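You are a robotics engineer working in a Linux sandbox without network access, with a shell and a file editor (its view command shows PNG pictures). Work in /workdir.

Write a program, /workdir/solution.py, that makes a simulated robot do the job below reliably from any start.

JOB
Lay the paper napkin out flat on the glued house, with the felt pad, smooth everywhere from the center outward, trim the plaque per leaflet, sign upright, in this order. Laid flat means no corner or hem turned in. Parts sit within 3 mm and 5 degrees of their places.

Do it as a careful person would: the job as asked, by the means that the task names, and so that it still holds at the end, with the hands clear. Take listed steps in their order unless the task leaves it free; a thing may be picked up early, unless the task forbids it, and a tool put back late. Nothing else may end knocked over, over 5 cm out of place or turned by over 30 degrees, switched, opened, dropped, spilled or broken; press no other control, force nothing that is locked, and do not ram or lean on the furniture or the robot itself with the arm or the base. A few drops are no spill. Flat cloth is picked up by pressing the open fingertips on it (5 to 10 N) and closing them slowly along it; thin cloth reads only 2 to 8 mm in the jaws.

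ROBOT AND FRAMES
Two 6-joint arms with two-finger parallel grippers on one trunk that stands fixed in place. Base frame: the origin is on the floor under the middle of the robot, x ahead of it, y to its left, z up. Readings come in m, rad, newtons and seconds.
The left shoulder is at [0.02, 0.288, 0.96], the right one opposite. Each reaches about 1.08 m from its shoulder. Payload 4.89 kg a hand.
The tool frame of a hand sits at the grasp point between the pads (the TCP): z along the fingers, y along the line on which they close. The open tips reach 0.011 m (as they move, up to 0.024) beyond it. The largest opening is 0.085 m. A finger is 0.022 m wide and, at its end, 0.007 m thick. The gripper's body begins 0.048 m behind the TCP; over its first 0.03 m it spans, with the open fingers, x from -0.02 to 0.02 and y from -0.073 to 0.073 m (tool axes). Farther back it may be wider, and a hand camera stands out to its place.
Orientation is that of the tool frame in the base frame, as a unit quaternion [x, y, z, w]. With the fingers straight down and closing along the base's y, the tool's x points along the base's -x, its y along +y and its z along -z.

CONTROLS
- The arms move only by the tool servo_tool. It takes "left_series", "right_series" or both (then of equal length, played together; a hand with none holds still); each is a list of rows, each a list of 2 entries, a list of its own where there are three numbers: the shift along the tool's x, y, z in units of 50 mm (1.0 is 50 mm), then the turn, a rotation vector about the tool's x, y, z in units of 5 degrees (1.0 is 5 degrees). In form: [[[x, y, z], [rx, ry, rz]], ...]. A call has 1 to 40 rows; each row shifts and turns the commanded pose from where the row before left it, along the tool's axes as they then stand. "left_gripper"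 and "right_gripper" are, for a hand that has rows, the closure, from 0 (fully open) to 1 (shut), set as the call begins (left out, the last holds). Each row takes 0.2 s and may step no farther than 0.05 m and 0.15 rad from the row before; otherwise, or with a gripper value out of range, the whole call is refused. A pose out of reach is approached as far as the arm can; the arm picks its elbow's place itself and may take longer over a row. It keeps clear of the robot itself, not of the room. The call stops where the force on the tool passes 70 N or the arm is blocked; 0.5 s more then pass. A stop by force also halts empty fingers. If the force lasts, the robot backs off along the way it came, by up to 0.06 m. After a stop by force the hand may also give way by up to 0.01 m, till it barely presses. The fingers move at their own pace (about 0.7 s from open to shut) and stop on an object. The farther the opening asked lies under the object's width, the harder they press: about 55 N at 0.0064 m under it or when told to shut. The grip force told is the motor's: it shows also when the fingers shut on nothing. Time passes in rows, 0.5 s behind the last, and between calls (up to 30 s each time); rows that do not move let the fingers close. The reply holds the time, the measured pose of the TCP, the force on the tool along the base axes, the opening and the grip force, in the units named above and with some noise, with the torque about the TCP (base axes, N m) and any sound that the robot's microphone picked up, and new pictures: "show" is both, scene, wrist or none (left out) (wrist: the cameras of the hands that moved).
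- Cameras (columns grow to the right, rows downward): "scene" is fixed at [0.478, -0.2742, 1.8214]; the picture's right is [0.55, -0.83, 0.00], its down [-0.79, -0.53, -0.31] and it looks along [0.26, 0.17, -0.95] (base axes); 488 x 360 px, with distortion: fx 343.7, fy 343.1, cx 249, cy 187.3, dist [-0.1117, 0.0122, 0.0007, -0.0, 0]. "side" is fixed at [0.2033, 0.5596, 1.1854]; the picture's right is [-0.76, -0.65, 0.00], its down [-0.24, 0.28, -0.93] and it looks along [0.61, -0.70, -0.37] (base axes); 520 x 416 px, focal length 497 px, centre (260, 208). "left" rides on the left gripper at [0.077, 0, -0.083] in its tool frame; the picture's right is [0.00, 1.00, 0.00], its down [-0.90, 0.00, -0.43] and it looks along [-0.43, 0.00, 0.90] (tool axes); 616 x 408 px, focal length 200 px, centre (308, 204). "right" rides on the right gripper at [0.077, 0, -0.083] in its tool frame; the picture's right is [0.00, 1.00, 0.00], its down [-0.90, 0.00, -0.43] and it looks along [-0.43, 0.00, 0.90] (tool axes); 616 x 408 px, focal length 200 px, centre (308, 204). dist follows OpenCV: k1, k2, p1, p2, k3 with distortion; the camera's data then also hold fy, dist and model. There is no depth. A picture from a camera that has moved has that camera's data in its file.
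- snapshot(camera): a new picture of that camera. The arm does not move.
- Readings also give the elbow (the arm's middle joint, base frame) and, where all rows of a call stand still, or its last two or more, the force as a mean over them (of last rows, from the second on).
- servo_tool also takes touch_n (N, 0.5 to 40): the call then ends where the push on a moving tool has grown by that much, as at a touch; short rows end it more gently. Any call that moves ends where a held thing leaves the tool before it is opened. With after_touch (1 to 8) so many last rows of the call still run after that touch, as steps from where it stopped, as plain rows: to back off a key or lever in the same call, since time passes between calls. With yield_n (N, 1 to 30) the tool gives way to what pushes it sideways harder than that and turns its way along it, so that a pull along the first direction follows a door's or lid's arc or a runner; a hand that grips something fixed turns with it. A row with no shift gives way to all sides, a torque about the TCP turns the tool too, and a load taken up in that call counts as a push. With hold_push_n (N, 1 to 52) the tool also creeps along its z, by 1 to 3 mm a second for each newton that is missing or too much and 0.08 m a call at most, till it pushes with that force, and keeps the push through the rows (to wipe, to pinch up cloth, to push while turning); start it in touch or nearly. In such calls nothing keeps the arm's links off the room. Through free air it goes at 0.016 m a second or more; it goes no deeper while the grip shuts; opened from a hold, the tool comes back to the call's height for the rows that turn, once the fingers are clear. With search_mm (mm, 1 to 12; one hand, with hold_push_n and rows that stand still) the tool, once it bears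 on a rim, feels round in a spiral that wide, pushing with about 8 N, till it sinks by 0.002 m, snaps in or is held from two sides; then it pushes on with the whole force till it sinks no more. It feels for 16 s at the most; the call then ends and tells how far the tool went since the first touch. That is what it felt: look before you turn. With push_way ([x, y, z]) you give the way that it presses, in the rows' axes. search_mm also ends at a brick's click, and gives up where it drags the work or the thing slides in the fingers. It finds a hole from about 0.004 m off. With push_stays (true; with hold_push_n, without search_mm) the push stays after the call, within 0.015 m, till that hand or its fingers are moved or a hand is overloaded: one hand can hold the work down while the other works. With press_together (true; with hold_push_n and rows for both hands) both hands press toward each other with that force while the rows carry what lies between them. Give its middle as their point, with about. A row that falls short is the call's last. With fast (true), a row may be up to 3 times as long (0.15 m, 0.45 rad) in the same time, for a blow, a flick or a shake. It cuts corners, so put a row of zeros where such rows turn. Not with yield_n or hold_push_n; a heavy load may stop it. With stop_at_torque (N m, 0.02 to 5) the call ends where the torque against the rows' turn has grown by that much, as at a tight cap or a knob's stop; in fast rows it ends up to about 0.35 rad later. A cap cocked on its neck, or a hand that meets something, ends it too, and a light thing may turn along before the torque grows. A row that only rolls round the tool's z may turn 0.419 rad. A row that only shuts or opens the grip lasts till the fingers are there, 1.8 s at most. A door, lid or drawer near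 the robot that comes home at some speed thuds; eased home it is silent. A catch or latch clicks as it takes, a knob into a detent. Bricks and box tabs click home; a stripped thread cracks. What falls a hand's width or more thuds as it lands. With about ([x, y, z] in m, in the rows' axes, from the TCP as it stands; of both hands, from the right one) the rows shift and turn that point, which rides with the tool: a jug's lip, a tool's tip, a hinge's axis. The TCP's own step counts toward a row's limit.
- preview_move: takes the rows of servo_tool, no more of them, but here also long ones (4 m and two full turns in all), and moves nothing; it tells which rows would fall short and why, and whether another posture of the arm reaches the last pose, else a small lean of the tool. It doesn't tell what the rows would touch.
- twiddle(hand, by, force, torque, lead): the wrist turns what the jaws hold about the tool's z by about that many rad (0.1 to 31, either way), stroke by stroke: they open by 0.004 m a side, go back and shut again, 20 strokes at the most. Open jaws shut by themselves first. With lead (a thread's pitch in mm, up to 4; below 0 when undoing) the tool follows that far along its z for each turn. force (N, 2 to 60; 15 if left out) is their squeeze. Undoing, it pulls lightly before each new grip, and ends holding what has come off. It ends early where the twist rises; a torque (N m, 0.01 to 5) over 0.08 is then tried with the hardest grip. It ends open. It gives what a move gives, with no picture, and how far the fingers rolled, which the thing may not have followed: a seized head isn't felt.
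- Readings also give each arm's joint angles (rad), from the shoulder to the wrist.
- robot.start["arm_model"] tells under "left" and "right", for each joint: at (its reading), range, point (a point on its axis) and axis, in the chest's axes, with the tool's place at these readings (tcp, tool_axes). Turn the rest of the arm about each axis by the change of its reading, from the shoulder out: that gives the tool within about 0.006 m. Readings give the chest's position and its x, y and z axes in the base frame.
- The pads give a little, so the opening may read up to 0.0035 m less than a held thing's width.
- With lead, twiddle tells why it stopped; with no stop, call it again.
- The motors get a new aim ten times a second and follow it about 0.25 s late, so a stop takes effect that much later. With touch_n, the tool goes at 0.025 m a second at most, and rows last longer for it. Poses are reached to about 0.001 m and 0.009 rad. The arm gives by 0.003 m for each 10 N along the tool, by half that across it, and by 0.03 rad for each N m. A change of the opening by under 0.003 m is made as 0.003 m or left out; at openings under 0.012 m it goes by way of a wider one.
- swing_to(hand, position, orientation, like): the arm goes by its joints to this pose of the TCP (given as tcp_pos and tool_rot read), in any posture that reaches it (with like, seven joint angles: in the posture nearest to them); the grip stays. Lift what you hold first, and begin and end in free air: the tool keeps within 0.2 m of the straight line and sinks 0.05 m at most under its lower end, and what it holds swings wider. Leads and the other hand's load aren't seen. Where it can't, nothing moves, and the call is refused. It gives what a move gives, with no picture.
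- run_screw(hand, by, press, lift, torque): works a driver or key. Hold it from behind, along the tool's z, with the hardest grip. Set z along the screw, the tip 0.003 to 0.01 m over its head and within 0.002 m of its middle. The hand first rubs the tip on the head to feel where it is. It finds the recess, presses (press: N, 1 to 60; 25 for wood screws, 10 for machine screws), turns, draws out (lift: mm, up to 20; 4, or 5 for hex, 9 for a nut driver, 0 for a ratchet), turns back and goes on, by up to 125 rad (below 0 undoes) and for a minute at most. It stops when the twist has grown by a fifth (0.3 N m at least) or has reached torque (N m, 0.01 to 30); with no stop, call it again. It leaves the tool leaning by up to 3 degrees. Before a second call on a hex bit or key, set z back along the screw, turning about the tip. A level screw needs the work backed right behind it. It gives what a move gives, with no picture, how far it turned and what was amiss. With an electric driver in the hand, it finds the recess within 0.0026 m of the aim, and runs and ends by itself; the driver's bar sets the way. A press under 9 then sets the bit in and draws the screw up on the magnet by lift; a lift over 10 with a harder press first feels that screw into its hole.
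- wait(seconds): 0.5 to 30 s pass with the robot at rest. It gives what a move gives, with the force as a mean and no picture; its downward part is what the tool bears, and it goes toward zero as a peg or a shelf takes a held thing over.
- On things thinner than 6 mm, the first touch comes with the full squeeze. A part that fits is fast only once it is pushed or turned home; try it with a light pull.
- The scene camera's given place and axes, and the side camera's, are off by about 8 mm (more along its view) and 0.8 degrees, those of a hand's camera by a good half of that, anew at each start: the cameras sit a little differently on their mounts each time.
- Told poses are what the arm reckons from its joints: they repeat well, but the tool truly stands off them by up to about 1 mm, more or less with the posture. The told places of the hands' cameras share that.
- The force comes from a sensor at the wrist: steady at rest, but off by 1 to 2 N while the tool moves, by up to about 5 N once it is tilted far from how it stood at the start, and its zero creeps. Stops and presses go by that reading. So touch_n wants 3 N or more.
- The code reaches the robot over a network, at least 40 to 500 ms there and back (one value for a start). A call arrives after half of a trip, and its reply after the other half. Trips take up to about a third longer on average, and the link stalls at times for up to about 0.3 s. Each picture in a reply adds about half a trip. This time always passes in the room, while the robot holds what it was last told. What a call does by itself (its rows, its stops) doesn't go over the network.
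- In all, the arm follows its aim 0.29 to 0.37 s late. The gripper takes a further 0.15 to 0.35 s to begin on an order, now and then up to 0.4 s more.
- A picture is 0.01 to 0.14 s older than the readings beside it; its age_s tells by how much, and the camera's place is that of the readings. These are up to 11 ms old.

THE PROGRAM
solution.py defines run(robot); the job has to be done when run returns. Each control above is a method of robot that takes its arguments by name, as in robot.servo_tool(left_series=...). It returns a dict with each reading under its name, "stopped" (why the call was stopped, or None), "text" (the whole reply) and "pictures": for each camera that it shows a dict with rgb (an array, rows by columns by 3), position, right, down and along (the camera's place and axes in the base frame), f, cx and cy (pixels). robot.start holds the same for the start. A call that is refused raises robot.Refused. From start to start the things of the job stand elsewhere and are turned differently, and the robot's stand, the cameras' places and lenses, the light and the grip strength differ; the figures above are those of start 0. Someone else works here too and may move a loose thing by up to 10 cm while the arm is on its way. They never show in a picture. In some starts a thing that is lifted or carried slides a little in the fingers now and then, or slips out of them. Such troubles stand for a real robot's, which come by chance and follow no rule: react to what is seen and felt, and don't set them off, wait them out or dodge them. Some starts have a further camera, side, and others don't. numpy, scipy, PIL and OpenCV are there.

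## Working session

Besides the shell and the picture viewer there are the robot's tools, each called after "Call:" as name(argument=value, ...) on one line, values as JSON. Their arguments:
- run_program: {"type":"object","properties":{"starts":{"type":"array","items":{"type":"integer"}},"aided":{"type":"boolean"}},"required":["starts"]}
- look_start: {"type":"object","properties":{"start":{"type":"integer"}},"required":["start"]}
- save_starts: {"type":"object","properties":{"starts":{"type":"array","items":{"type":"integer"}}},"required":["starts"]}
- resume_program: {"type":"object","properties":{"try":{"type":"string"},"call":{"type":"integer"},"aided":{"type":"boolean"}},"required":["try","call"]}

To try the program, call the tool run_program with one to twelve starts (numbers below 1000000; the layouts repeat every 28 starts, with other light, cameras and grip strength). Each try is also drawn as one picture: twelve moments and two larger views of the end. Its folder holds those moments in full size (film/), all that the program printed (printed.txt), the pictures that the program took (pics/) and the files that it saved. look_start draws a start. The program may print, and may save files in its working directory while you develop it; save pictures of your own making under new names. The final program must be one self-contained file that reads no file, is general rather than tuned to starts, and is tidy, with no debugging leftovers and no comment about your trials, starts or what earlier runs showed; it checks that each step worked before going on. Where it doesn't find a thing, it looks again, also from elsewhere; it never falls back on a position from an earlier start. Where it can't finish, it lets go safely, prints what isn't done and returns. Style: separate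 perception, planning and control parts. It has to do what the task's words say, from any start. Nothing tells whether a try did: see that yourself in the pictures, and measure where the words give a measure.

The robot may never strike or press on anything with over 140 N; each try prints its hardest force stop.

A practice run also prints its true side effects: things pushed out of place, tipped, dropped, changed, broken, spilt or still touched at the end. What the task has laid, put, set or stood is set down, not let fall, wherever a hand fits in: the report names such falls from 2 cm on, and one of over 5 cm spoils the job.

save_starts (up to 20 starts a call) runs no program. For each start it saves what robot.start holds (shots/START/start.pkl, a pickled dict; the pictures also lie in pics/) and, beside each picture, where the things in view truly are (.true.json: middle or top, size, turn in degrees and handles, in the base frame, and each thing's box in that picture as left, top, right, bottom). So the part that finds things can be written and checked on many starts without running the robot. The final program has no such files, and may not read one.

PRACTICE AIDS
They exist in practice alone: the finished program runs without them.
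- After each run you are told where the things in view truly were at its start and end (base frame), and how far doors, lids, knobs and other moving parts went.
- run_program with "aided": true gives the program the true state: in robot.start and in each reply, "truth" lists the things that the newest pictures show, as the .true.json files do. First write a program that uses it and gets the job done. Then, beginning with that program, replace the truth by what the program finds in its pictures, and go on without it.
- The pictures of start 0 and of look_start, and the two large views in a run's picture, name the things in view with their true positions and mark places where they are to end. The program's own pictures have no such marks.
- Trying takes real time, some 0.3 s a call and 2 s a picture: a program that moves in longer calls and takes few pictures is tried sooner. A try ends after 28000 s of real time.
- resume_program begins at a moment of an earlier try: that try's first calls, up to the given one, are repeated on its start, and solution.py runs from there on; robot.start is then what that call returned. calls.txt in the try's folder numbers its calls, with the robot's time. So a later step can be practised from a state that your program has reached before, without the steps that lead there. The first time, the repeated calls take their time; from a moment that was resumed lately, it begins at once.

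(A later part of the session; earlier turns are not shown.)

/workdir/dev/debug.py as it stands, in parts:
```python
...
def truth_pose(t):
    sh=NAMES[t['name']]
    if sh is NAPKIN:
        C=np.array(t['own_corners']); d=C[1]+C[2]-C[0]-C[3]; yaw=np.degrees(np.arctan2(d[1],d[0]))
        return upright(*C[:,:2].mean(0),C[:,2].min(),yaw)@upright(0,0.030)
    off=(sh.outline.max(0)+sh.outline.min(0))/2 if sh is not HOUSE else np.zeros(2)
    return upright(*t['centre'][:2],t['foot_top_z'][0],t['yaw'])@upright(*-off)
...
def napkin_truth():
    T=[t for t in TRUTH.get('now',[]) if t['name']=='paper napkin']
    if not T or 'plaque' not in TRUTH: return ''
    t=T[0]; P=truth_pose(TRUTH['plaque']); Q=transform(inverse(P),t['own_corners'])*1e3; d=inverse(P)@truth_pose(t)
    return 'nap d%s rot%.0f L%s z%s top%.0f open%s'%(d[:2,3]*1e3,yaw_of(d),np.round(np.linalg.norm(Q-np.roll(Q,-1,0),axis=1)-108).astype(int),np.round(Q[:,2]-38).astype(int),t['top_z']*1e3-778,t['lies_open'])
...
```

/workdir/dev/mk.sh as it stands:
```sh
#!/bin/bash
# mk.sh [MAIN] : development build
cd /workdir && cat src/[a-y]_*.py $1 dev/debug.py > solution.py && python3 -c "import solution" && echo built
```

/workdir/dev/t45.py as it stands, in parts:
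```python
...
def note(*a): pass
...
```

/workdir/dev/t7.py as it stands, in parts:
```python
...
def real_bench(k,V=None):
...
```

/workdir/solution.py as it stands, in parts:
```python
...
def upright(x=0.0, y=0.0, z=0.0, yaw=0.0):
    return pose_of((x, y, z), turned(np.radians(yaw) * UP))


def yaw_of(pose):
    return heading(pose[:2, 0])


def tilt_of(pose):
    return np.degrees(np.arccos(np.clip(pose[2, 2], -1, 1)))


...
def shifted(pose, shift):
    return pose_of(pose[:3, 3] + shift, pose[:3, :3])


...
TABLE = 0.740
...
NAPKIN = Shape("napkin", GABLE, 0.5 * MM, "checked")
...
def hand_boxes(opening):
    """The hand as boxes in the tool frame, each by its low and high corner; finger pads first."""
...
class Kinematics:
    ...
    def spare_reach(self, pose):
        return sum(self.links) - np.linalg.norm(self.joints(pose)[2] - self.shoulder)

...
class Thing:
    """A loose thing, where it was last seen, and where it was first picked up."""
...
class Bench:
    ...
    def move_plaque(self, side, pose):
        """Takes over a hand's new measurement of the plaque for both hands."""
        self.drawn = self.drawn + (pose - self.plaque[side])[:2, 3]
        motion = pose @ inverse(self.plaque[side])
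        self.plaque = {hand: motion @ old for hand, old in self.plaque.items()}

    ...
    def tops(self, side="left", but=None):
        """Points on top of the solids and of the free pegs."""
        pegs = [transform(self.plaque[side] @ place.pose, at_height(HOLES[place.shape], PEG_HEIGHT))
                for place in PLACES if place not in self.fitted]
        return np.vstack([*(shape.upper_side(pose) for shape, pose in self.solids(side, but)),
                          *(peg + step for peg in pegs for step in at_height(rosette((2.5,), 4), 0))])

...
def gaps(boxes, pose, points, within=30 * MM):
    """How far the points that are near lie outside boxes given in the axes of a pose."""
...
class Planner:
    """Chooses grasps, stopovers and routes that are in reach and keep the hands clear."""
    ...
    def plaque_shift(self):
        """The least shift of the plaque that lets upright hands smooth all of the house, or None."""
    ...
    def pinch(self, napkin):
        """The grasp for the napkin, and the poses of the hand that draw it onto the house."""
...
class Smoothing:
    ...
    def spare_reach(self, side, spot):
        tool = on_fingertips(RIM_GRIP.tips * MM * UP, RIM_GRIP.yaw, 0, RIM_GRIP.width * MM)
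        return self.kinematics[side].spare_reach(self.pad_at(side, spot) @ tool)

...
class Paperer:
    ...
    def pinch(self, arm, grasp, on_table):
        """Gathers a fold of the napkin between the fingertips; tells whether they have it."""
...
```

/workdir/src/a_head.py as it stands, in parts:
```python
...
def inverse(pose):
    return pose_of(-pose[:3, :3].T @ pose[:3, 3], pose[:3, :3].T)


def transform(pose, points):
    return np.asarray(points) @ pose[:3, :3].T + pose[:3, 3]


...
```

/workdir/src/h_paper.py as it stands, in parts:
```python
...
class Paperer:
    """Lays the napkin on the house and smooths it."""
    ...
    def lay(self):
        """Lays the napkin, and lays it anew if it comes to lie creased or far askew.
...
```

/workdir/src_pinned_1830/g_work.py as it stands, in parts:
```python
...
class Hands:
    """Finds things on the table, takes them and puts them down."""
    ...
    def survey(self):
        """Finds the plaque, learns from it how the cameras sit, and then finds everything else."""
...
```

```bash
cd /workdir; cat dev/t49.py; cat dev/debug.py; cat dev/ends.py; cat dev/m103.py; cat dev/x_set.py; cat dev/x_11.py; diff src/e_plan.py src_old_2300/e_plan.py; diff src/h_paper.py src_old_2300/h_paper.py
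```

```text
exec(open("dev/t23.py").read().rsplit("if __name__",1)[0])
for k in (0,1,2,9,7,19):
    B,T=real_bench(k); pl=Planner(B,K)
    for _ in range(3):
        s=pl.plaque_shift()
        if s is None: break
        B.move_plaque('left',shifted(B.plaque['left'],s))
    sm=Smoothing(B,K); pad=B.things(PAD)[0]
    out=[]
    for side in HANDS:
        lg=[x for x in grasps_of(pad,side) if x.light][0]
        hub=sm.hub(side,sm.CENTRE); hp,op=sm.holding(other_hand(side),hub)
        skin=transform(hp,hand_skin(op)); best=1; bestpad=1
        for e in sm.strokes(side,sm.CENTRE):
            for s in np.linspace(hub,e,6):
                P=sm.pad_at(side,s); tool=nearest_turned([P@t@lg.tool for t in PAD.turns],pose_of(rotation=hand_down(0)))
                for h in (0,.015):
                    best=min(best,gaps(hand_boxes(lg.width),raised(tool,h),skin).min())
                bestpad=min(bestpad,gaps(np.array([[[-.0275,-.0175,0],[.0275,.0175,.006]]]),P,skin).min())
        out.append('%s hand %.1f pad %.1f reach %s'%(side,best*1e3,bestpad*1e3,K[other_hand(side)].reaches(hp)))
    nap=Thing(NAPKIN,upright(.75,.3,TABLE,yaw_of(B.plaque['left'])))
    g,way=pl.pinch(nap); hp,op=sm.holding(other_hand(g.side),sm.hub(g.side,sm.CENTRE))
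    print(k,out,'pinch',g.side,'%.1f'%(1e3*gaps(hand_boxes(GATHER),way[-1],transform(hp,hand_skin(op))).min()),sm.beyond_ridge(other_hand(g.side)))
import pickle
np.set_printoptions(precision=1,suppress=True,linewidth=200)
SPY=[0]; TRUTH={}; LOG=[]; CLOCK=[0]; NOTES=open('notes.txt','w')
NAMES={'chimney':CHIMNEY,'roof slat':SLAT,'flat tree':TREE,'star':STAR,'snowflake disc':DISC,'noel sign':SIGN,'felt pad':PAD,'plaque':HOUSE,'paper napkin':NAPKIN}
def note(*a): print('%4.0f p%d'%(CLOCK[0],len(LOG)),*a,file=NOTES,flush=True)
def brief(d): return '(%.1f %.1f %.1f | %.1f %.1f %.1f)'%(*d[:3,3]*1e3,*np.degrees(turn_of(d)))
def truth_pose(t):
    sh=NAMES[t['name']]
    if sh is NAPKIN:
        C=np.array(t['own_corners']); d=C[1]+C[2]-C[0]-C[3]; yaw=np.degrees(np.arctan2(d[1],d[0]))
        return upright(*C[:,:2].mean(0),C[:,2].min(),yaw)@upright(0,0.030)
    off=(sh.outline.max(0)+sh.outline.min(0))/2 if sh is not HOUSE else np.zeros(2)
    return upright(*t['centre'][:2],t['foot_top_z'][0],t['yaw'])@upright(*-off)
def truth_error(shape,pose):
    T=[t for t in TRUTH.get('now',[]) if NAMES.get(t['name']) is shape]
    if not T: return ''
    t=min(T,key=lambda t:distance(truth_pose(t),pose)); d=inverse(truth_pose(t))@pose; per=360/shape.symmetry
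    return '[%.1f %.1f %.1f yaw%.1f tilt%s]'%(*(pose-truth_pose(t))[:3,3]*1e3,(yaw_of(d)+per/2)%per-per/2,t.get('tilt'))
def truth_place(shape,place):
    return truth_error(shape,truth_pose(TRUTH['plaque'])@place) if 'plaque' in TRUTH else ''
def napkin_truth():
    T=[t for t in TRUTH.get('now',[]) if t['name']=='paper napkin']
    if not T or 'plaque' not in TRUTH: return ''
    t=T[0]; P=truth_pose(TRUTH['plaque']); Q=transform(inverse(P),t['own_corners'])*1e3; d=inverse(P)@truth_pose(t)
    return 'nap d%s rot%.0f L%s z%s top%.0f open%s'%(d[:2,3]*1e3,yaw_of(d),np.round(np.linalg.norm(Q-np.roll(Q,-1,0),axis=1)-108).astype(int),np.round(Q[:,2]-38).astype(int),t['top_z']*1e3-778,t['lies_open'])
def feel(arm,seat):
    r=arm.link.readings; snd=[l for l in r['text'].split('\n') if 'sound' in l or 'click' in l or 'heard' in l]
    return '%s rot%.1f F%s %s'%((arm.pose-seat)[:3,3]*1e3,angle_between(arm.pose,seat),np.array(arm.reading('ft_force')),snd or '')
class Spy:
    def __init__(s,r): SPY[0]=s; s.r=r; s.start=r.start; s.Refused=r.Refused; s.see(r.start)
    def see(s,r):
        if r.get('truth'):
            TRUTH['now']=r['truth']
            for t in r['truth']:
                if t['name']=='plaque': TRUTH['plaque']=t
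        CLOCK[0]=r.get('clock',CLOCK[0]); return r
    def snapshot(s,**k): return s.see(s.r.snapshot(**k))
    def servo_tool(s,**k):
        r=s.see(s.r.servo_tool(**k))
        if r['stopped'] and 'as much as' not in r['stopped']: note('STOP',r['stopped'])
        if 'thud' in r['text']: note('THUD')
        return r
_look=Arm.look
def look(self):
    v=_look(self); LOG.append(dict(side=self.side,rgb=cv2.imencode('.png',v.rgb.astype(np.uint8))[1],told=v.told,f=v.focal,c=v.centre,opening=v.opening,truth=(TRUTH.get('now') or [])+[TRUTH['plaque']]*('plaque' in TRUTH),eye=self.eye.__dict__,
        held=self.grasp and (self.grasp.thing.shape.name,self.grasp.tool.copy()))); return v
Arm.look=look
_run=run
def run(robot):
    try: _run(Spy(robot))
    finally: pickle.dump(LOG,open('log.pkl','wb'))
def peek(do):
    if not do: return ''
    for cam in ('scene','left','right'):
        SPY[0].snapshot(camera=cam); s=napkin_truth()
        if s: return s
    return ''
import sys,glob,json,cv2,numpy as np
ims=[]
for d in sorted(glob.glob('/workdir/runs/%s_start*'%sys.argv[1])):
    f=sorted(glob.glob(d+'/pics/*.png'),key=lambda s:int(s.split('/')[-1].split('_')[0]))[-1]
    im=cv2.imread(f)[40:330,130:490]; im=cv2.resize(im,None,fx=1.25,fy=1.25,interpolation=cv2.INTER_CUBIC)[::-1,::-1].copy()
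    cv2.putText(im,d[-3:],(4,18),0,.6,(0,255,0),2); ims.append(im)
while len(ims)%4: ims.append(0*ims[0])
cv2.imwrite('/workdir/v/a.png',np.vstack([np.hstack(ims[i:i+4]) for i in range(0,len(ims),4)]))
import numpy as np
from solution import *
# plaque (x,y,yaw); slat,slat,chimney,tree,tree,star,disc,sign  (true end poses as told)
D={224:[(.794,-.079,-92),(.856,-.115,-139),(.858,-.046,-44),(.885,-.129,-92),(.74,-.179,-92),(.746,.025,-92),(.893,.011,124),(.889,-.186,-152),(.674,-.075,-93)],
225:[(.804,-.003,-95),(.869,.026,-47),(.863,-.043,-144),(.892,-.058,-96),(.744,-.099,-95),(.763,.104,-95),(.91,.085,-24),(.892,-.115,-95),(.684,.008,-96)],
226:[(.837,.025,1),(.87,.088,-47),(.801,.087,49),(.881,.118,0),(.94,-.023,1),(.736,-.028,1),(.741,.121,-70),(.938,.126,-179),(.84,-.095,1)],
227:[(.776,.015,-89),(.84,-.018,-137),(.838,.051,-41),(.87,-.03,-89),(.722,.115,-88),(.728,-.089,-89),(.872,.114,-16),(.877,-.087,152),(.656,.012,-89)],
228:[(.806,-.003,-91),(.868,-.038,-139),(.869,.031,-43),(.898,-.051,-91),(.753,-.104,-90),(.756,.1,-91),(.903,.089,126),(.902,-.108,-151),(.686,-.001,-90)],
229:[(.765,.012,-91),(.829,.046,-43),(.827,-.024,-139),(.857,-.037,-92),(.712,-.089,-91),(.716,.115,-92),(.864,.104,125),(.861,-.094,-91),(.646,.014,-92)],
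230:[(.792,.019,-91),(.853,-.018,-140),(.855,.052,-43),(.883,-.03,-92),(.743,.122,-91),(.738,-.082,-91),(.89,.113,52),(.888,-.088,-92),(.671,.021,-91)],
231:[(.795,-.087,1),(.761,-.025,48),(.829,-.024,-48),(.842,.006,1),(.694,-.139,0),(.898,-.137,-1),(.701,.008,-143),(.898,.012,-120),(.797,-.207,0)],
232:[(.787,0,-90),(.849,.034,-42),(.849,-.035,-138),(.879,-.048,-90),(.736,.103,-90),(.735,-.102,-90),(.886,.097,-18),(.884,-.105,-90),(.667,.001,-91)],
233:[(.841,.009,176),(.802,-.051,128),(.871,-.056,-136),(.788,-.08,176),(.743,.067,176),(.947,.052,176),(.93,-.097,-112),(.731,-.081,175),(.851,.128,176)],
234:[(.737,-.019,87),(.677,.019,39),(.672,-.05,135),(.648,.033,87),(.794,.08,86),(.783,-.123,87),(.632,-.108,87),(.645,.09,26),(.857,-.025,87)],
235:[(.794,-.043,-89),(.856,-.007,-41),(.858,-.076,-137),(.887,-.088,-89),(.745,-.146,-88),(.74,.058,-89),(.888,.056,55),(.894,-.145,-29),(.674,-.046,-89)]}
for k,(p,*parts) in D.items():
    P=upright(p[0],p[1],0,p[2]); e=[]
    for sh,(x,y,a) in zip((SLAT,SLAT,CHIMNEY,TREE,TREE,STAR,DISC,SIGN),parts):
        off=(sh.outline.max(0)+sh.outline.min(0))/2; T=inverse(P)@upright(x,y,0,a)@upright(*-off)
        pl=min((q for q in PLACES if q.shape is sh),key=lambda q:level_distance(q.pose,T)); per=360/sh.symmetry
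        e.append((level_distance(pl.pose,T)*1e3,abs((yaw_of(T)-yaw_of(pl.pose)+per/2)%per-per/2)))
    print(k,'worst %.1f mm %.0f deg'%tuple(np.max(e,0)))
def setup(robot):
    link=Link(robot); H=Hands.__new__(Hands); H.arms={}
    for side in HANDS:
        a=Arm.__new__(Arm); a.link,a.side,a.grasp=link,side,None
        a.kinematics=Kinematics(MODEL[side],np.array([0,0,.9601])); H.arms[side]=a
        a.eye=Eye(inverse(a.pose)@camera_pose(robot.snapshot(camera=side)['pictures'][side]))
    print(peek(1)); P=truth_pose(TRUTH['plaque'])
    H.bench=Bench({h:P for h in HANDS},[Thing(NAPKIN,P),Thing(PAD,upright(.7,.5,TABLE))],WORKSPACE,np.array([[2.,2,.8]]),np.array([[.7,0]]))
    H.planner=Planner(H.bench,{s:a.kinematics for s,a in H.arms.items()})
    return H,Paperer(H)
def corners(P):
    T=[t for t in TRUTH.get('now',[]) if t['name']=='paper napkin']
    return T and (np.round(transform(inverse(P),T[0]['own_corners'])*1e3-[0,0,38]).astype(int).tolist(),T[0]['lies_open'])
def run(robot):
    H,pp=setup(robot); P=H.bench.plaque['left']; arm,cam=H.arms['left'],H.arms['right']
    pp.napkin.pose=upright(.748,.222,TABLE,-90); grasp,(lifted,*way)=H.planner.pinch(pp.napkin)
    cam.move(pose_of((.62,-.12,.93),hand_down(-130,-70)))
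    def look(tag):
        cv2.imwrite('%s.png'%tag,robot.snapshot(camera='right')['pictures']['right']['rgb'][...,::-1]); print(tag,corners(P),flush=True)
    arm.move(lifted,.1); look('a_lifted')
    for k,w in enumerate((way[0],way[1],way[2],*(arm.kinematics.between(way[2],way[3],s) for s in (.25,.5,.75)),way[3],way[4])):
        arm.move(w,.05 if k else .1); look('b%d'%k)
105,107c105,106
< HANG = 190 * MM   # the height at which it hangs clear of the house
< # The pinch's way: along, above. It comes down behind the house, whose edge sweeps a drooping corner back.
< DRAG = polygon((-145, 152), (-138, 118), (-114, 108), (-29, 18), (-4, 8))
---
> HANG = 160 * MM   # the height at which it hangs free
> DRAG = polygon((-114, 120), (-114, 105), (-29, 18), (-4, 8))  # the pinch's way: along, above
95,96c95,96
<         for pose in way[:-1]:
<             arm.move(pose, 0.1 if pose is way[0] else 0.05)
---
>         for pose, speed in zip(way[:-1], (0.1, 0.05, 0.05)):
>             arm.move(pose, speed)
110c110
<             for pose in way[-2::-1]:
---
>             for pose in (*way[-2::-1], raised(way[0], 15 * MM)):
```

```bash
cd /workdir; grep -n "class Print" -A 110 src/c_see.py; cat dev/t50.py; cat dev/t51.py; nproc
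```

```text
496:class Print:
497-    """The napkin's pattern as it showed on the table, by which it is found again on the house."""
498-    AREA = Area((-54 * MM, -84 * MM), (54 * MM, 84 * MM), 1 * MM)
499-    SEARCH = Area((-76 * MM, -106 * MM), (76 * MM, 106 * MM), 1 * MM)
500-
501-    def __init__(self, view, pose):
502-        self.pattern = self.tones(view, pose, self.AREA)
503-        self.depth = -outline_distance(GABLE, self.AREA.spots).reshape(self.pattern.shape)
504-
505-    @staticmethod
506-    def tones(view, pose, area):
507-        face = sample(view.rgb[..., 1], view.pixels_of(area, pose @ upright(z=NAPKIN.height)))
508-        return cv2.GaussianBlur(np.log(face + 30), (0, 0), 1.5)
509-
510-    @staticmethod
511-    def evened(tones):
512-        """The tones with the same contrast everywhere, for the print pales where it lies in the glue."""
513-        detail = tones - cv2.GaussianBlur(tones, (0, 0), 4)
514-        return detail / np.sqrt(cv2.GaussianBlur(detail ** 2, (0, 0), 4) + 0.03 ** 2)
515-
516-    def match(self, view, guess, mask):
517-        seen, known = self.evened(self.tones(view, guess, self.SEARCH)), self.evened(self.pattern)
518-        scores = cv2.matchTemplate(seen, known, cv2.TM_CCOEFF_NORMED, mask=np.float32(mask))
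519-        scores = cv2.resize(np.nan_to_num(scores, posinf=0), None, fx=3, fy=3, interpolation=cv2.INTER_CUBIC)
520-        row, column = np.array(np.unravel_index(scores.argmax(), scores.shape)) - len(scores) // 2
521-        return Fit(guess @ upright(column * MM / 3, row * MM / 3), float(scores.max()), 0)
522-
523-    def find(self, view, guess, below=np.inf):
524-        """Where the napkin lies near a pose, judged by what shows of it below some y.
525-
526-        The support tells how well its pattern shows.
527-        """
528-        shown = sample(view.clear(15), view.pixels_of(self.AREA, guess)) > 0
529-        mask = shown & (self.depth > 2 * MM) & (self.AREA.points[..., 1] < below)
530-        if mask.mean() < 0.15:
531-            return Fit(guess, 0.0, 0)
532-        for yaws in (np.arange(-24, 25, 3), np.arange(-2, 2.1, 0.25)):
533-            fit = best_fit(self.match(view, guess @ upright(yaw=yaw), mask) for yaw in yaws)
534-            guess = fit.pose
535-        return fit
536-
537-    def compare(self, view, pose):
538-        """How well the napkin agrees with its pattern, and how much its worst patch differs.
539-
540-        Each is about 1 at most: for full agreement, and for a fold.
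541-        """
542-        inside = self.depth > 5 * MM
543-        seen, known = ((tones - tones[inside].mean()) / tones[inside].std()
544-                       for tones in (self.tones(view, pose, self.AREA), self.pattern))
545-        span = np.ones((9, 9), np.uint8)
546-        beyond = np.maximum(seen - cv2.dilate(known, span), cv2.erode(known, span) - seen)
547-        flaw = ndimage.uniform_filter(np.maximum(beyond, 0) * inside, 9).max() / np.ptp(known[inside])
548-        return (seen * known)[inside].mean(), flaw
549-
550-
551-def bare_table(views, known, z):
552-    """For each cell of the room at a height, how many views show wood through it and how many show it."""
553-    bare = shown = 0
554-    for view in views:
555-        clear, pixels = view.clear(6, known), view.pixels_of(ROOM, upright(z=z))
556-        wood = cv2.erode(view.likeness("table"), np.ones((3, 3), np.uint8)) * clear
557-        bare, shown = bare + (sample(wood, pixels) > 0.5), shown + (sample(clear, pixels) > 0)
558-    return bare, shown
559-
560-
561-def find_worktop(views, plaque):
562-    """The part of the workspace that lies within the table's front edge and its right end."""
563-    def first_rise(within, axis):
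564-        share = (bare * within).sum(axis) / np.maximum((shown * within).sum(axis), 40)
565-        return np.argmax(ndimage.minimum_filter1d(share, 3) > 0.6 * np.percentile(share, 85)) - 1
566-    bare, shown = bare_table(views, [(BOARD, plaque), (HOUSE, plaque)], TABLE)
567-    x, y = np.moveaxis(ROOM.points, 2, 0)
568-    front = x[0, first_rise(abs(y) < 0.45, axis=0)]
569-    return replace(WORKSPACE, low=(front, y[first_rise((x > front) & (x < 1.0), axis=1), 0]))
570-
571-
572-def survey_clutter(views, known, worktop, plaque):
573-    """Points on top of whatever stands about, and points of bare table among the known things.
574-
575-    What hides the table from most views stands on it: if slim it is taken to be tall, if broad to
576-    be low, and behind the plaque it is the leaflet, which leans back. A cabinet adjoins the table's
577-    near right corner.
578-    """
579-    bare, shown = np.swapaxes([bare_table(views, known, TABLE + z * MM) for z in (0, 10, 20)], 0, 1)
580-    (x, y), (front, end) = np.moveaxis(ROOM.points, 2, 0), worktop.low
581-    hidden = (shown > 2 * bare) & (x > front + 0.05) & (y > end + 0.012)
582-    solid = hidden.all(0) & ndimage.binary_opening(hidden[0], np.ones((2, 2)))
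583-    for shape, pose in known:
584-        solid &= ~covered(shape, pose, ROOM, 22 * MM)
585-    broad = ndimage.binary_dilation(ndimage.binary_opening(solid, np.ones((7, 7))), iterations=4)
586-    heights = ndimage.binary_dilation(solid, iterations=2) * np.where(broad, 35 * MM, 70 * MM)
587-    behind = (x > plaque[0, 3] + 0.13) & (abs(y - plaque[1, 3]) < 0.36)
588-    leaflet = np.logical_or.accumulate(ndimage.binary_opening(solid & behind, np.ones((5, 3))), 1)
589-    heights[behind] = 1.5 * ROOM.cell * np.cumsum(leaflet, axis=1)[behind]
590-    heights[(x < front + 0.03) & (y < end - 0.01)] = 0.175
591-    standing = (heights > 0) & (heights < 0.25)
592-    leftmost = max(pose[1, 3] for _, pose in known)
593-    inland = (x > front + 0.06) & (y > end + 0.06) & (y < leftmost + 0.09) & (heights == 0)
594-    return at_height(ROOM.points[standing], TABLE + heights[standing]), ROOM.points[inland]
exec(open('dev/t45.py').read().split("if __name__=='__main__':\n    B,pl")[0])
from multiprocessing import Pool
def stages(run):
    f='/workdir/exp/st_%s.pkl'%run
    if os.path.exists(f): return pickle.load(open(f,'rb'))
    B,pl,get=picbench(run); F=sorted(glob.glob('/workdir/runs/%s/pics/*.png'%run)); out=[]; nap=B.things(NAPKIN)[0]; table=None
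    for i in range(20,len(F)):
        v=get(i); c=int(F[i].split('/')[-1][:3]); P=B.plaque[v.side]
        if c>470: break
        top=transform(P,(0,0,HOUSE_TOP)); d=top-v.pose[:3,3]
        if table is None and level_distance(v.pose,nap.pose)<.06 and v.pose[2,3]>.92:
            g=best_fit(find_again(NAPKIN,[v],B.worktop.near(nap.pose[:3,3],.16),B.solids(but=nap),.7)); table=(v,g.pose)
        if np.linalg.norm(d[:2])<.11 and -d[2]>.19 and -d[2]<.25:
            g=find_plaque(B.assembly,P,v,[])
            if g.support>FOUND: B.move_plaque(v.side,g.pose); out.append((c,v,g.pose))
    pickle.dump((table,out),open(f,'wb')); return table,out
def rect(v,P,s=.0006):
    A=Area((-.068,-.098),(.068,.098),s); return sample(v.rgb,v.pixels_of(A,P@upright(z=HOUSE_TOP)))[::-1,:,::-1].clip(0,255).astype(np.uint8).copy()
if __name__=='__main__':
    runs=[d.split('/')[-1] for r in sys.argv[1:] for d in sorted(glob.glob('/workdir/runs/%s*'%r))]
    with Pool(4) as p: R=p.map(stages,runs)
    for r,(t,o) in zip(runs,R): print(r,t is not None,[(c,v.side[0]) for c,v,P in o])
exec(open('dev/t50.py').read().rsplit("if __name__",1)[0])
def three(run):
    t,o=stages(run); a=[x for x in o if 80<x[0]<150][-1]; b=[x for x in o if 260<x[0]<345][0]; c=[x for x in o if x[0]>370][0]
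    return t,(a,b,c)
if __name__=='__main__':
    rows=[[],[],[]]
    for s in sys.argv[1:]:
        run=glob.glob('/workdir/runs/10[234]_start'+s)[0].split('/')[-1]; t,T=three(run)
        for r,(c,v,P) in zip(rows,T):
            im=rect(v,P); cv2.putText(im,'%s %d'%(s,c),(3,14),0,.5,(0,255,0),1); r.append(im)
    sheet(sum(rows,[]),len(rows[0]))
2
```

```bash
cd /workdir; cat > dev/t53.py <<'E'
exec(open("dev/t23.py").read().rsplit("if __name__",1)[0])
import solution as S
for k in range(28):
    B,T=real_bench(k); pl=Planner(B,K)
    for _ in range(3):
        s=pl.plaque_shift()
        if s is None: break
        B.move_plaque('left',shifted(B.plaque['left'],s))
    nap=Thing(NAPKIN,upright(.75,.3,TABLE,yaw_of(B.plaque['left'])))
    g,way=pl.pinch(nap)
    clut=np.vstack([B.tops(),B.clutter])
    print(k,'yaw %.0f'%yaw_of(B.plaque['left']),g.side,'cost',g.cost,'tilts',[int(180-tilt_of(w)) for w in way],'spare',[int(1e3*K[g.side].spare_reach(w)) for w in way],'gap',[int(1e3*gaps(hand_boxes(0),w,clut,.1).min()) for w in way[:4]])
E
python3 dev/t53.py; cat dev/t23.py | head -50
```

```text
0 yaw -92 left cost 6 tilts [0, 6, 6, 6, 6, 6] spare [117, 99, 103, 86, 31, 10] gap [100, 100, 100, 100]
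1 yaw -95 left cost 2 tilts [0, 2, 2, 2, 2, 2] spare [117, 108, 113, 94, 35, 13] gap [100, 100, 100, 100]
2 yaw 2 left cost 0 tilts [0, 6, 3, 0, 0, 0] spare [194, 8, 6, 6, 64, 76] gap [100, 100, 100, 100]
3 yaw -89 left cost 0 tilts [0, 0, 0, 0, 0, 0] spare [118, 125, 131, 114, 60, 39] gap [100, 100, 100, 100]
4 yaw -91 left cost 2 tilts [0, 2, 2, 2, 2, 2] spare [118, 102, 107, 89, 32, 11] gap [100, 100, 100, 100]
5 yaw -92 left cost 0 tilts [0, 0, 0, 0, 0, 0] spare [117, 136, 141, 124, 68, 47] gap [100, 100, 100, 100]
6 yaw -91 left cost 0 tilts [0, 0, 0, 0, 0, 0] spare [118, 118, 123, 105, 49, 27] gap [100, 100, 100, 100]
7 yaw 2 left cost 0 tilts [0, 11, 8, 5, 0, 0] spare [194, 9, 8, 6, 48, 63] gap [100, 100, 100, 100]
8 yaw -90 left cost 0 tilts [0, 0, 0, 0, 0, 0] spare [118, 111, 116, 99, 44, 23] gap [100, 100, 100, 100]
9 yaw 176 left cost 30 tilts [0, 0, 0, 0, 0, 0] spare [173, 41, 48, 42, 25, 15] gap [100, 100, 100, 100]
10 yaw 86 left cost 20 tilts [0, 7, 5, 0, 0, 0] spare [249, 8, 9, 8, 102, 126] gap [100, 100, 100, 100]
11 yaw -89 left cost 2 tilts [0, 2, 2, 2, 2, 2] spare [118, 90, 95, 79, 26, 6] gap [100, 100, 100, 100]
12 yaw -94 left cost 0 tilts [0, 0, 0, 0, 0, 0] spare [117, 109, 113, 95, 37, 16] gap [100, 100, 100, 100]
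13 yaw -86 left cost 0 tilts [0, 0, 0, 0, 0, 0] spare [119, 119, 124, 108, 56, 36] gap [100, 100, 100, 100]
14 yaw -88 left cost 6 tilts [0, 6, 6, 6, 6, 6] spare [118, 96, 101, 84, 30, 10] gap [100, 100, 100, 100]
15 yaw -90 left cost 6 tilts [0, 6, 6, 6, 6, 6] spare [118, 100, 104, 87, 31, 11] gap [100, 100, 100, 100]
16 yaw -90 left cost 0 tilts [0, 0, 0, 0, 0, 0] spare [118, 119, 124, 107, 51, 30] gap [100, 100, 100, 100]
17 yaw -86 left cost 0 tilts [0, 0, 0, 0, 0, 0] spare [119, 105, 111, 95, 46, 26] gap [100, 100, 100, 100]
18 yaw -92 left cost 0 tilts [0, 0, 0, 0, 0, 0] spare [117, 114, 118, 101, 45, 23] gap [100, 100, 100, 100]
19 yaw -89 left cost 2 tilts [0, 2, 2, 2, 2, 2] spare [118, 103, 108, 91, 35, 14] gap [100, 100, 100, 100]
20 yaw -90 left cost 2 tilts [0, 1, 1, 1, 1, 1] spare [118, 103, 107, 90, 33, 12] gap [100, 100, 100, 100]
21 yaw 85 left cost 20 tilts [0, 6, 3, 0, 0, 0] spare [249, 9, 9, 19, 113, 138] gap [100, 100, 100, 100]
22 yaw -90 left cost 0 tilts [0, 0, 0, 0, 0, 0] spare [118, 120, 125, 108, 53, 33] gap [100, 100, 100, 100]
23 yaw -85 left cost 0 tilts [0, 0, 0, 0, 0, 0] spare [119, 95, 100, 84, 33, 13] gap [100, 100, 100, 100]
24 yaw -85 left cost 0 tilts [0, 0, 0, 0, 0, 0] spare [119, 89, 94, 79, 29, 10] gap [100, 100, 100, 100]
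25 yaw -90 left cost 6 tilts [0, 6, 6, 6, 6, 6] spare [118, 100, 105, 88, 32, 11] gap [100, 100, 100, 100]
26 yaw -88 left cost 4 tilts [0, 4, 4, 4, 4, 4] spare [118, 98, 103, 86, 32, 11] gap [100, 100, 100, 100]
27 yaw -95 left cost 0 tilts [0, 0, 0, 0, 0, 0] spare [117, 103, 108, 90, 31, 9] gap [100, 100, 100, 100]
exec(open('dev/t7.py').read().split("if __name__")[0])
def note(*a): pass
def scatter(k,rng,sh):
    """a random fall of a part on the way to its place"""
    B,T=real_bench(k); pl=Planner(B,K)
    for _ in range(3):
        s=pl.plaque_shift()
        if s is None: break
        B.move_plaque('left',shifted(B.plaque['left'],s))
    idx=rng.choice([i for i,p in enumerate(PLACES) if p.shape is sh])
    for p in PLACES[:idx]: B.loose.remove(B.things(p.shape)[0]); B.fitted.append(p)
    th=B.things(sh)[0]; goal=B.plaque['left']@PLACES[idx].pose; old=th.pose
    for _ in range(200):
        u=rng.uniform(0,1)**1.5; xy=old[:2,3]+u*(goal-old)[:2,3]+rng.normal(0,.015,2)
        rest=sh.rests[rng.integers(1,len(sh.rests))] if sh in (SLAT,CHIMNEY) and rng.random()<.8 else np.eye(4)
        z=B.floor_at([*xy,0]); th.pose=upright(*xy,z,rng.uniform(-180,180))@rest
        pts=B.tops(but=th); pts=pts[pts[:,2]>z+.002]; c=sh.corners
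        if gaps(np.array([[c.min(0)-[0,0,0],c.max(0)]]),th.pose,np.vstack([at_height(pts[:,:2],z+.005)])).min()>0: break
    th.upset=True
    return B,pl,th,PLACES[idx],z
if __name__=='__main__':
    rng=np.random.default_rng(1); t=time.time()
    for sh in (SLAT,CHIMNEY):
        out=[]
        for k in range(28):
            B,pl,th,place,z=scatter(k,rng,sh)
            if th.toppled:
                n=sum(pl.strain(g,th.pose,B.tops(side,th))<np.inf for side in HANDS for g in grasps_of(th,side,th.rest))
                try: assert pl.handover(th,pl.liftings(th)); r='ok'
                except AssertionError: r='NO(%d x%.2f)'%(n,th.pose[0,3])
            else: r='up' if pl.transfer(th,pl.resting_places(th))[1] else 'NOUP'
            out.append('%d%s:%s'%(k,'tbh'[round((z-TABLE)/.019)],r))
        print(sh.name,' '.join(out),'%.0fs'%(time.time()-t))
```

```bash
cd /workdir; cat > dev/run_lay.py <<'E'
def corners(P):
    T=[t for t in TRUTH.get('now',[]) if t['name']=='paper napkin']
    return T and (np.round(transform(inverse(P),T[0]['own_corners'])*1e3-[0,0,38]).astype(int).tolist(),T[0]['lies_open'])
def run(robot):
    hands=Hands(robot); hands.survey(); p=Paperer(hands)
    try: p.lay()
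    except Trouble as t: note('TROUBLE',t)
    note('END',napkin_truth(),corners(truth_pose(TRUTH['plaque'])))
E
dev/mk.sh dev/run_lay.py; cat dev/n.sh
```

```text
built
#!/bin/bash
# n.sh RUNGLOB PATTERN : compact notes
for d in /workdir/runs/$1; do echo "== $(basename $d)"; grep -E "$2" $d/notes.txt | sed -E 's/follow (l|r)[a-z]+ ([0-9.]+) \([^)]*\) \[[^]]*\]/\1 \2/; s/ 0\.0 \| -?0\.0 -?0\.0//; s/  +/ /g; s/\[ /[/g' | cut -c1-${3:-140}; done
```

Call:
run_program(starts=[272,275,278,274,231,268,269,273], aided=true)

```text
start 272: the program ran to its end; ended at 143 s after 74 calls; force stops 0; side effects: none; picture: runs/107_start272/film.png
truly, at the start (base frame, m): paper napkin middle [0.732, 0.222, 0.741], its own corners [[0.664, 0.276, 0.74], [0.664, 0.168, 0.74], [0.772, 0.168, 0.74], [0.772, 0.276, 0.741]], 100% lying open; glued house top [0.805, 0.015, 0.778], turned -90.0 degrees; felt pad middle [0.9, 0.327, 0.759], turned 151.0 degrees; plaque middle [0.817, 0.015, 0.759], turned -90.0 degrees; roof slat middle [0.653, -0.228, 0.756], turned -97.0 degrees; roof slat middle [0.796, -0.469, 0.756], turned 31.0 degrees; chimney middle [0.78, -0.216, 0.755], turned 123.0 degrees; flat tree middle [0.874, -0.223, 0.753], turned 30.0 degrees; flat tree middle [0.855, -0.356, 0.753], turned -121.0 degrees; star middle [0.732, -0.364, 0.75], turned -21.0 degrees; snowflake disc middle [0.683, 0.348, 0.75], turned -62.0 degrees; noel sign middle [0.704, -0.24, 0.75], turned -80.0 degrees; gold tree middle [0.677, 0.407, 0.772], turned -180.0 degrees; tiny house middle [0.677, 0.475, 0.773], turned -84.0 degrees
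truly, at the end (base frame, m): paper napkin middle [0.803, 0.015, 0.78], its own corners [[0.733, 0.067, 0.778], [0.738, -0.041, 0.778], [0.842, -0.033, 0.786], [0.842, 0.068, 0.78]], 100% lying open; glued house top [0.805, 0.015, 0.778], turned -90.0 degrees; felt pad middle [0.9, 0.327, 0.759], turned 151.0 degrees; plaque middle [0.817, 0.015, 0.759], turned -90.0 degrees; roof slat middle [0.653, -0.228, 0.756], turned -97.0 degrees; roof slat middle [0.796, -0.469, 0.756], turned 31.0 degrees; chimney middle [0.78, -0.216, 0.755], turned 123.0 degrees; flat tree middle [0.874, -0.223, 0.753], turned 30.0 degrees; flat tree middle [0.855, -0.356, 0.753], turned -121.0 degrees; star middle [0.732, -0.364, 0.75], turned -21.0 degrees; snowflake disc middle [0.683, 0.348, 0.75], turned -62.0 degrees; noel sign middle [0.704, -0.24, 0.75], turned -80.0 degrees; leaflet middle [1.127, -0.031, 0.873], turned -99.0 degrees

start 275: the program ran to its end; ended at 153 s after 77 calls; force stops 0; side effects: none; picture: runs/107_start275/film.png
truly, at the start (base frame, m): paper napkin middle [0.732, 0.222, 0.741], its own corners [[0.664, 0.276, 0.74], [0.664, 0.168, 0.74], [0.772, 0.168, 0.74], [0.772, 0.276, 0.741]], 100% lying open; glued house top [0.788, -0.004, 0.778], turned -85.0 degrees; felt pad middle [0.89, 0.229, 0.759], turned -131.0 degrees; plaque middle [0.8, -0.003, 0.759], turned -85.0 degrees; roof slat middle [0.643, -0.23, 0.756], turned -97.0 degrees; roof slat middle [0.793, -0.442, 0.756], turned -64.0 degrees; chimney middle [0.906, -0.271, 0.755], turned -162.0 degrees; flat tree middle [0.77, -0.236, 0.753], turned -174.0 degrees; flat tree middle [0.656, -0.351, 0.753], turned -1.0 degrees; star middle [0.775, -0.326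, 0.75], turned 69.0 degrees; snowflake disc middle [0.717, 0.314, 0.75], turned 142.0 degrees; noel sign middle [0.703, -0.24, 0.75], turned -85.0 degrees; gold tree middle [0.677, 0.407, 0.772], turned -180.0 degrees; tiny house middle [0.677, 0.475, 0.773], turned -84.0 degrees
truly, at the end (base frame, m): paper napkin middle [0.786, -0.005, 0.781], its own corners [[0.713, 0.041, 0.778], [0.731, -0.064, 0.778], [0.832, -0.051, 0.781], [0.82, 0.051, 0.781]], 100% lying open; glued house top [0.788, -0.004, 0.778], turned -85.0 degrees; felt pad middle [0.89, 0.229, 0.759], turned -131.0 degrees; plaque middle [0.8, -0.003, 0.759], turned -85.0 degrees; roof slat middle [0.643, -0.23, 0.756], turned -97.0 degrees; roof slat middle [0.793, -0.442, 0.756], turned -64.0 degrees; chimney middle [0.906, -0.271, 0.755], turned -162.0 degrees; flat tree middle [0.77, -0.236, 0.753], turned -174.0 degrees; flat tree middle [0.656, -0.351, 0.753], turned -1.0 degrees; star middle [0.775, -0.326, 0.75], turned 69.0 degrees; snowflake disc middle [0.717, 0.314, 0.75], turned 142.0 degrees; noel sign middle [0.703, -0.24, 0.75], turned -85.0 degrees; leaflet middle [1.093, -0.01, 0.873], turned -90.0 degrees

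start 278: the program ran to its end; ended at 179 s after 78 calls; force stops 0; side effects: none; picture: runs/107_start278/film.png
truly, at the start (base frame, m): paper napkin middle [0.732, 0.222, 0.741], its own corners [[0.664, 0.276, 0.74], [0.664, 0.168, 0.74], [0.772, 0.168, 0.74], [0.772, 0.276, 0.741]], 100% lying open; glued house top [0.812, -0.006, 0.778], turned -88.0 degrees; felt pad middle [0.932, 0.184, 0.759], turned 16.0 degrees; plaque middle [0.824, -0.006, 0.759], turned -88.0 degrees; roof slat middle [0.639, -0.057, 0.756], turned -104.0 degrees; roof slat middle [0.699, -0.204, 0.756], turned 174.0 degrees; chimney middle [0.801, -0.389, 0.755], turned -137.0 degrees; flat tree middle [0.929, -0.204, 0.753], turned -95.0 degrees; flat tree middle [0.731, -0.475, 0.753], turned 88.0 degrees; star middle [0.827, -0.243, 0.75], turned -151.0 degrees; snowflake disc middle [0.679, 0.344, 0.75], turned -68.0 degrees; noel sign middle [0.718, -0.279, 0.75], turned -4.0 degrees; gold tree middle [0.677, 0.407, 0.772], turned -180.0 degrees; tiny house middle [0.677, 0.475, 0.773], turned -84.0 degrees
truly, at the end (base frame, m): paper napkin middle [0.799, -0.015, 0.78], its own corners [[0.73, 0.037, 0.778], [0.734, -0.071, 0.778], [0.838, -0.064, 0.786], [0.836, 0.033, 0.793]], 100% lying open; glued house top [0.803, -0.016, 0.778], turned -89.0 degrees; felt pad middle [0.932, 0.184, 0.759], turned 16.0 degrees; plaque middle [0.815, -0.016, 0.759], turned -89.0 degrees; roof slat middle [0.639, -0.057, 0.756], turned -104.0 degrees; roof slat middle [0.699, -0.204, 0.756], turned 174.0 degrees; chimney middle [0.801, -0.389, 0.755], turned -137.0 degrees; flat tree middle [0.929, -0.204, 0.753], turned -95.0 degrees; flat tree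 middle [0.731, -0.475, 0.753], turned 88.0 degrees; star middle [0.827, -0.243, 0.75], turned -151.0 degrees; snowflake disc middle [0.679, 0.344, 0.75], turned -68.0 degrees; noel sign middle [0.718, -0.279, 0.75], turned -4.0 degrees; leaflet middle [1.146, -0.053, 0.873], turned -91.0 degrees

start 274: the program ran to its end; ended at 163 s after 76 calls; force stops 0; side effects: none; picture: runs/107_start274/film.png
truly, at the start (base frame, m): paper napkin middle [0.732, 0.222, 0.741], its own corners [[0.664, 0.276, 0.74], [0.664, 0.168, 0.74], [0.772, 0.168, 0.74], [0.773, 0.276, 0.741]], 100% lying open; glued house top [0.768, 0.007, 0.778], turned -90.0 degrees; felt pad middle [0.633, 0.206, 0.759], turned 104.0 degrees; plaque middle [0.78, 0.007, 0.759], turned -90.0 degrees; roof slat middle [0.829, -0.394, 0.756], turned 14.0 degrees; roof slat middle [0.801, -0.245, 0.756], turned -89.0 degrees; chimney middle [0.892, -0.322, 0.755], turned 110.0 degrees; flat tree middle [0.904, -0.197, 0.753], turned 147.0 degrees; flat tree middle [0.666, -0.453, 0.753], turned -109.0 degrees; star middle [0.813, -0.469, 0.75], turned -57.0 degrees; snowflake disc middle [0.698, 0.324, 0.75], turned -5.0 degrees; noel sign middle [0.708, -0.195, 0.75], turned 175.0 degrees; gold tree middle [0.677, 0.407, 0.772], turned 180.0 degrees
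truly, at the end (base frame, m): paper napkin middle [0.764, 0.008, 0.781], its own corners [[0.699, 0.064, 0.778], [0.696, -0.044, 0.778], [0.801, -0.041, 0.787], [0.807, 0.055, 0.779]], 100% lying open; glued house top [0.768, 0.007, 0.778], turned -90.0 degrees; felt pad middle [0.633, 0.206, 0.759], turned 104.0 degrees; plaque middle [0.78, 0.007, 0.759], turned -90.0 degrees; roof slat middle [0.829, -0.394, 0.756], turned 14.0 degrees; roof slat middle [0.801, -0.245, 0.756], turned -89.0 degrees; chimney middle [0.892, -0.322, 0.755], turned 110.0 degrees; flat tree middle [0.904, -0.197, 0.753], turned 147.0 degrees; flat tree middle [0.666, -0.453, 0.753], turned -109.0 degrees; star middle [0.813, -0.469, 0.75], turned -57.0 degrees; snowflake disc middle [0.698, 0.324, 0.75], turned -5.0 degrees; noel sign middle [0.708, -0.195, 0.75], turned 175.0 degrees; leaflet middle [1.119, -0.137, 0.873], turned -108.0 degrees

start 231: the program ran to its end; ended at 261 s after 117 calls; force stops 0; side effects: none; picture: runs/107_start231/film.png
truly, at the start (base frame, m): paper napkin middle [0.782, 0.122, 0.741], its own corners [[0.714, 0.176, 0.74], [0.714, 0.068, 0.74], [0.822, 0.068, 0.74], [0.823, 0.176, 0.741]], 100% lying open; glued house top [0.832, -0.121, 0.778], turned 2.0 degrees; felt pad middle [0.816, 0.245, 0.759], turned -115.0 degrees; plaque middle [0.831, -0.109, 0.759], turned 2.0 degrees; roof slat middle [0.691, -0.448, 0.756], turned 78.0 degrees; roof slat middle [0.765, -0.588, 0.756], turned -19.0 degrees; chimney middle [0.768, -0.505, 0.755], turned -123.0 degrees; flat tree middle [0.924, -0.349, 0.753], turned -61.0 degrees; flat tree middle [0.796, -0.422, 0.753], turned 94.0 degrees; star middle [0.829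, -0.33, 0.75], turned -174.0 degrees; snowflake disc middle [0.723, 0.224, 0.75], turned 92.0 degrees; noel sign middle [0.74, -0.327, 0.75], turned -93.0 degrees; gold tree middle [0.727, 0.307, 0.772], turned 180.0 degrees; tiny house middle [0.727, 0.375, 0.773], turned -84.0 degrees
truly, at the end (base frame, m): paper napkin middle [0.796, -0.1, 0.781], its own corners [[0.743, -0.168, 0.778], [0.851, -0.166, 0.778], [0.845, -0.058, 0.779], [0.746, -0.06, 0.778]], 100% lying open; glued house top [0.796, -0.097, 0.778], turned 0.0 degrees; felt pad middle [0.816, 0.245, 0.759], turned -114.0 degrees; plaque middle [0.796, -0.085, 0.759], turned 0.0 degrees; roof slat middle [0.691, -0.448, 0.756], turned 78.0 degrees; roof slat middle [0.765, -0.588, 0.756], turned -19.0 degrees; chimney middle [0.768, -0.505, 0.755], turned -123.0 degrees; flat tree middle [0.924, -0.349, 0.753], turned -61.0 degrees; flat tree middle [0.796, -0.422, 0.753], turned 94.0 degrees; star middle [0.829, -0.33, 0.75], turned -174.0 degrees; snowflake disc middle [0.723, 0.224, 0.75], turned 92.0 degrees; noel sign middle [0.74, -0.327, 0.75], turned -93.0 degrees; leaflet middle [1.15, -0.135, 0.873], turned -79.0 degrees; gold tree middle [0.727, 0.307, 0.772], turned 180.0 degrees

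start 268: the program ran to its end; ended at 148 s after 76 calls; force stops 0; side effects: none; picture: runs/107_start268/film.png
truly, at the start (base frame, m): paper napkin middle [0.732, 0.222, 0.741], its own corners [[0.664, 0.276, 0.74], [0.664, 0.168, 0.74], [0.772, 0.168, 0.74], [0.773, 0.276, 0.741]], 100% lying open; glued house top [0.78, 0.024, 0.778], turned -90.0 degrees; felt pad middle [0.78, 0.349, 0.759], turned 2.0 degrees; plaque middle [0.792, 0.024, 0.759], turned -90.0 degrees; roof slat middle [0.626, -0.185, 0.756], turned 91.0 degrees; roof slat middle [0.639, -0.345, 0.756], turned -80.0 degrees; chimney middle [0.706, -0.467, 0.755], turned 84.0 degrees; flat tree middle [0.841, -0.239, 0.753], turned -54.0 degrees; flat tree middle [0.84, -0.392, 0.753], turned -154.0 degrees; star middle [0.718, -0.298, 0.75], turned 171.0 degrees; snowflake disc middle [0.647, 0.344, 0.75], turned 54.0 degrees; noel sign middle [0.69, -0.205, 0.75], turned -65.0 degrees; gold tree middle [0.677, 0.407, 0.772], turned 180.0 degrees; tiny house middle [0.677, 0.475, 0.773], turned -84.0 degrees
truly, at the end (base frame, m): paper napkin middle [0.778, 0.025, 0.781], its own corners [[0.71, 0.08, 0.778], [0.713, -0.028, 0.778], [0.814, -0.024, 0.787], [0.819, 0.076, 0.785]], 100% lying open; glued house top [0.78, 0.024, 0.778], turned -90.0 degrees; felt pad middle [0.78, 0.349, 0.759], turned 2.0 degrees; plaque middle [0.792, 0.024, 0.759], turned -90.0 degrees; roof slat middle [0.626, -0.185, 0.756], turned 91.0 degrees; roof slat middle [0.639, -0.345, 0.756], turned -80.0 degrees; chimney middle [0.706, -0.467, 0.755], turned 84.0 degrees; flat tree middle [0.841, -0.239, 0.753], turned -54.0 degrees; flat tree middle [0.84, -0.392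, 0.753], turned -154.0 degrees; star middle [0.718, -0.298, 0.75], turned 171.0 degrees; snowflake disc middle [0.647, 0.344, 0.75], turned 54.0 degrees; noel sign middle [0.69, -0.205, 0.75], turned -65.0 degrees; leaflet middle [1.072, -0.092, 0.873], turned -98.0 degrees; gold tree middle [0.677, 0.407, 0.772], turned 180.0 degrees

start 269: the program ran to its end; ended at 133 s after 72 calls; force stops 0; side effects: none; picture: runs/107_start269/film.png
truly, at the start (base frame, m): paper napkin middle [0.732, 0.172, 0.741], its own corners [[0.664, 0.226, 0.74], [0.664, 0.118, 0.74], [0.772, 0.118, 0.74], [0.773, 0.226, 0.741]], 100% lying open; glued house top [0.756, -0.033, 0.778], turned -86.0 degrees; felt pad middle [0.832, 0.247, 0.759], turned 36.0 degrees; plaque middle [0.768, -0.032, 0.759], turned -86.0 degrees; roof slat middle [0.713, -0.252, 0.756], turned -112.0 degrees; roof slat middle [0.732, -0.51, 0.756], turned 154.0 degrees; chimney middle [0.661, -0.409, 0.755], turned -56.0 degrees; flat tree middle [0.819, -0.255, 0.753], turned -63.0 degrees; flat tree middle [0.751, -0.405, 0.753], turned 14.0 degrees; star middle [0.901, -0.395, 0.75], turned 70.0 degrees; snowflake disc middle [0.756, 0.26, 0.75], turned -127.0 degrees; noel sign middle [0.91, -0.255, 0.75], turned -100.0 degrees; gold tree middle [0.677, 0.357, 0.772], turned 180.0 degrees; tiny house middle [0.677, 0.425, 0.773], turned -84.0 degrees
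truly, at the end (base frame, m): paper napkin middle [0.752, -0.033, 0.78], its own corners [[0.682, 0.017, 0.778], [0.693, -0.09, 0.778], [0.793, -0.08, 0.787], [0.791, 0.021, 0.778]], 100% lying open; glued house top [0.756, -0.033, 0.778], turned -86.0 degrees; felt pad middle [0.832, 0.247, 0.759], turned 36.0 degrees; plaque middle [0.768, -0.032, 0.759], turned -86.0 degrees; roof slat middle [0.713, -0.252, 0.756], turned -112.0 degrees; roof slat middle [0.732, -0.51, 0.756], turned 154.0 degrees; chimney middle [0.661, -0.409, 0.755], turned -56.0 degrees; flat tree middle [0.819, -0.255, 0.753], turned -63.0 degrees; flat tree middle [0.751, -0.405, 0.753], turned 14.0 degrees; star middle [0.901, -0.395, 0.75], turned 70.0 degrees; snowflake disc middle [0.756, 0.26, 0.75], turned -127.0 degrees; noel sign middle [0.91, -0.255, 0.75], turned -100.0 degrees; leaflet middle [1.109, 0.065, 0.873], turned -102.0 degrees; gold tree middle [0.677, 0.357, 0.772], turned 180.0 degrees

start 273: the program ran to its end; ended at 227 s after 102 calls; force stops 0; side effects: none; picture: runs/107_start273/film.png
truly, at the start (base frame, m): paper napkin middle [0.732, 0.222, 0.741], its own corners [[0.664, 0.276, 0.74], [0.664, 0.168, 0.74], [0.772, 0.168, 0.74], [0.773, 0.276, 0.741]], 100% lying open; glued house top [0.811, 0.01, 0.778], turned 85.0 degrees; felt pad middle [0.741, 0.332, 0.759], turned 95.0 degrees; plaque middle [0.799, 0.011, 0.759], turned 85.0 degrees; roof slat middle [0.652, -0.225, 0.756], turned -89.0 degrees; roof slat middle [0.613, -0.235, 0.756], turned 88.0 degrees; chimney middle [0.73, -0.385, 0.755], turned 113.0 degrees; flat tree middle [0.771, -0.214, 0.753], turned -3.0 degrees; flat tree middle [0.923,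 -0.337, 0.753], turned 146.0 degrees; star middle [0.866, -0.242, 0.75], turned 176.0 degrees; snowflake disc middle [0.673, 0.322, 0.75], turned 97.0 degrees; noel sign middle [0.703, -0.217, 0.75], turned -85.0 degrees; gold tree middle [0.677, 0.407, 0.772], turned 180.0 degrees
truly, at the end (base frame, m): paper napkin middle [0.813, 0.008, 0.78], its own corners [[0.874, -0.053, 0.778], [0.885, 0.055, 0.778], [0.777, 0.064, 0.781], [0.771, -0.036, 0.781]], 100% lying open; glued house top [0.811, 0.01, 0.778], turned 85.0 degrees; felt pad middle [0.741, 0.332, 0.759], turned 95.0 degrees; plaque middle [0.799, 0.011, 0.759], turned 85.0 degrees; roof slat middle [0.652, -0.225, 0.756], turned -89.0 degrees; roof slat middle [0.613, -0.235, 0.756], turned 88.0 degrees; chimney middle [0.73, -0.385, 0.755], turned 113.0 degrees; flat tree middle [0.771, -0.214, 0.753], turned -3.0 degrees; flat tree middle [0.923, -0.337, 0.753], turned 146.0 degrees; star middle [0.866, -0.242, 0.75], turned 176.0 degrees; snowflake disc middle [0.673, 0.322, 0.75], turned 97.0 degrees; noel sign middle [0.703, -0.217, 0.75], turned -85.0 degrees; leaflet middle [1.105, -0.066, 0.873], turned -89.0 degrees
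```

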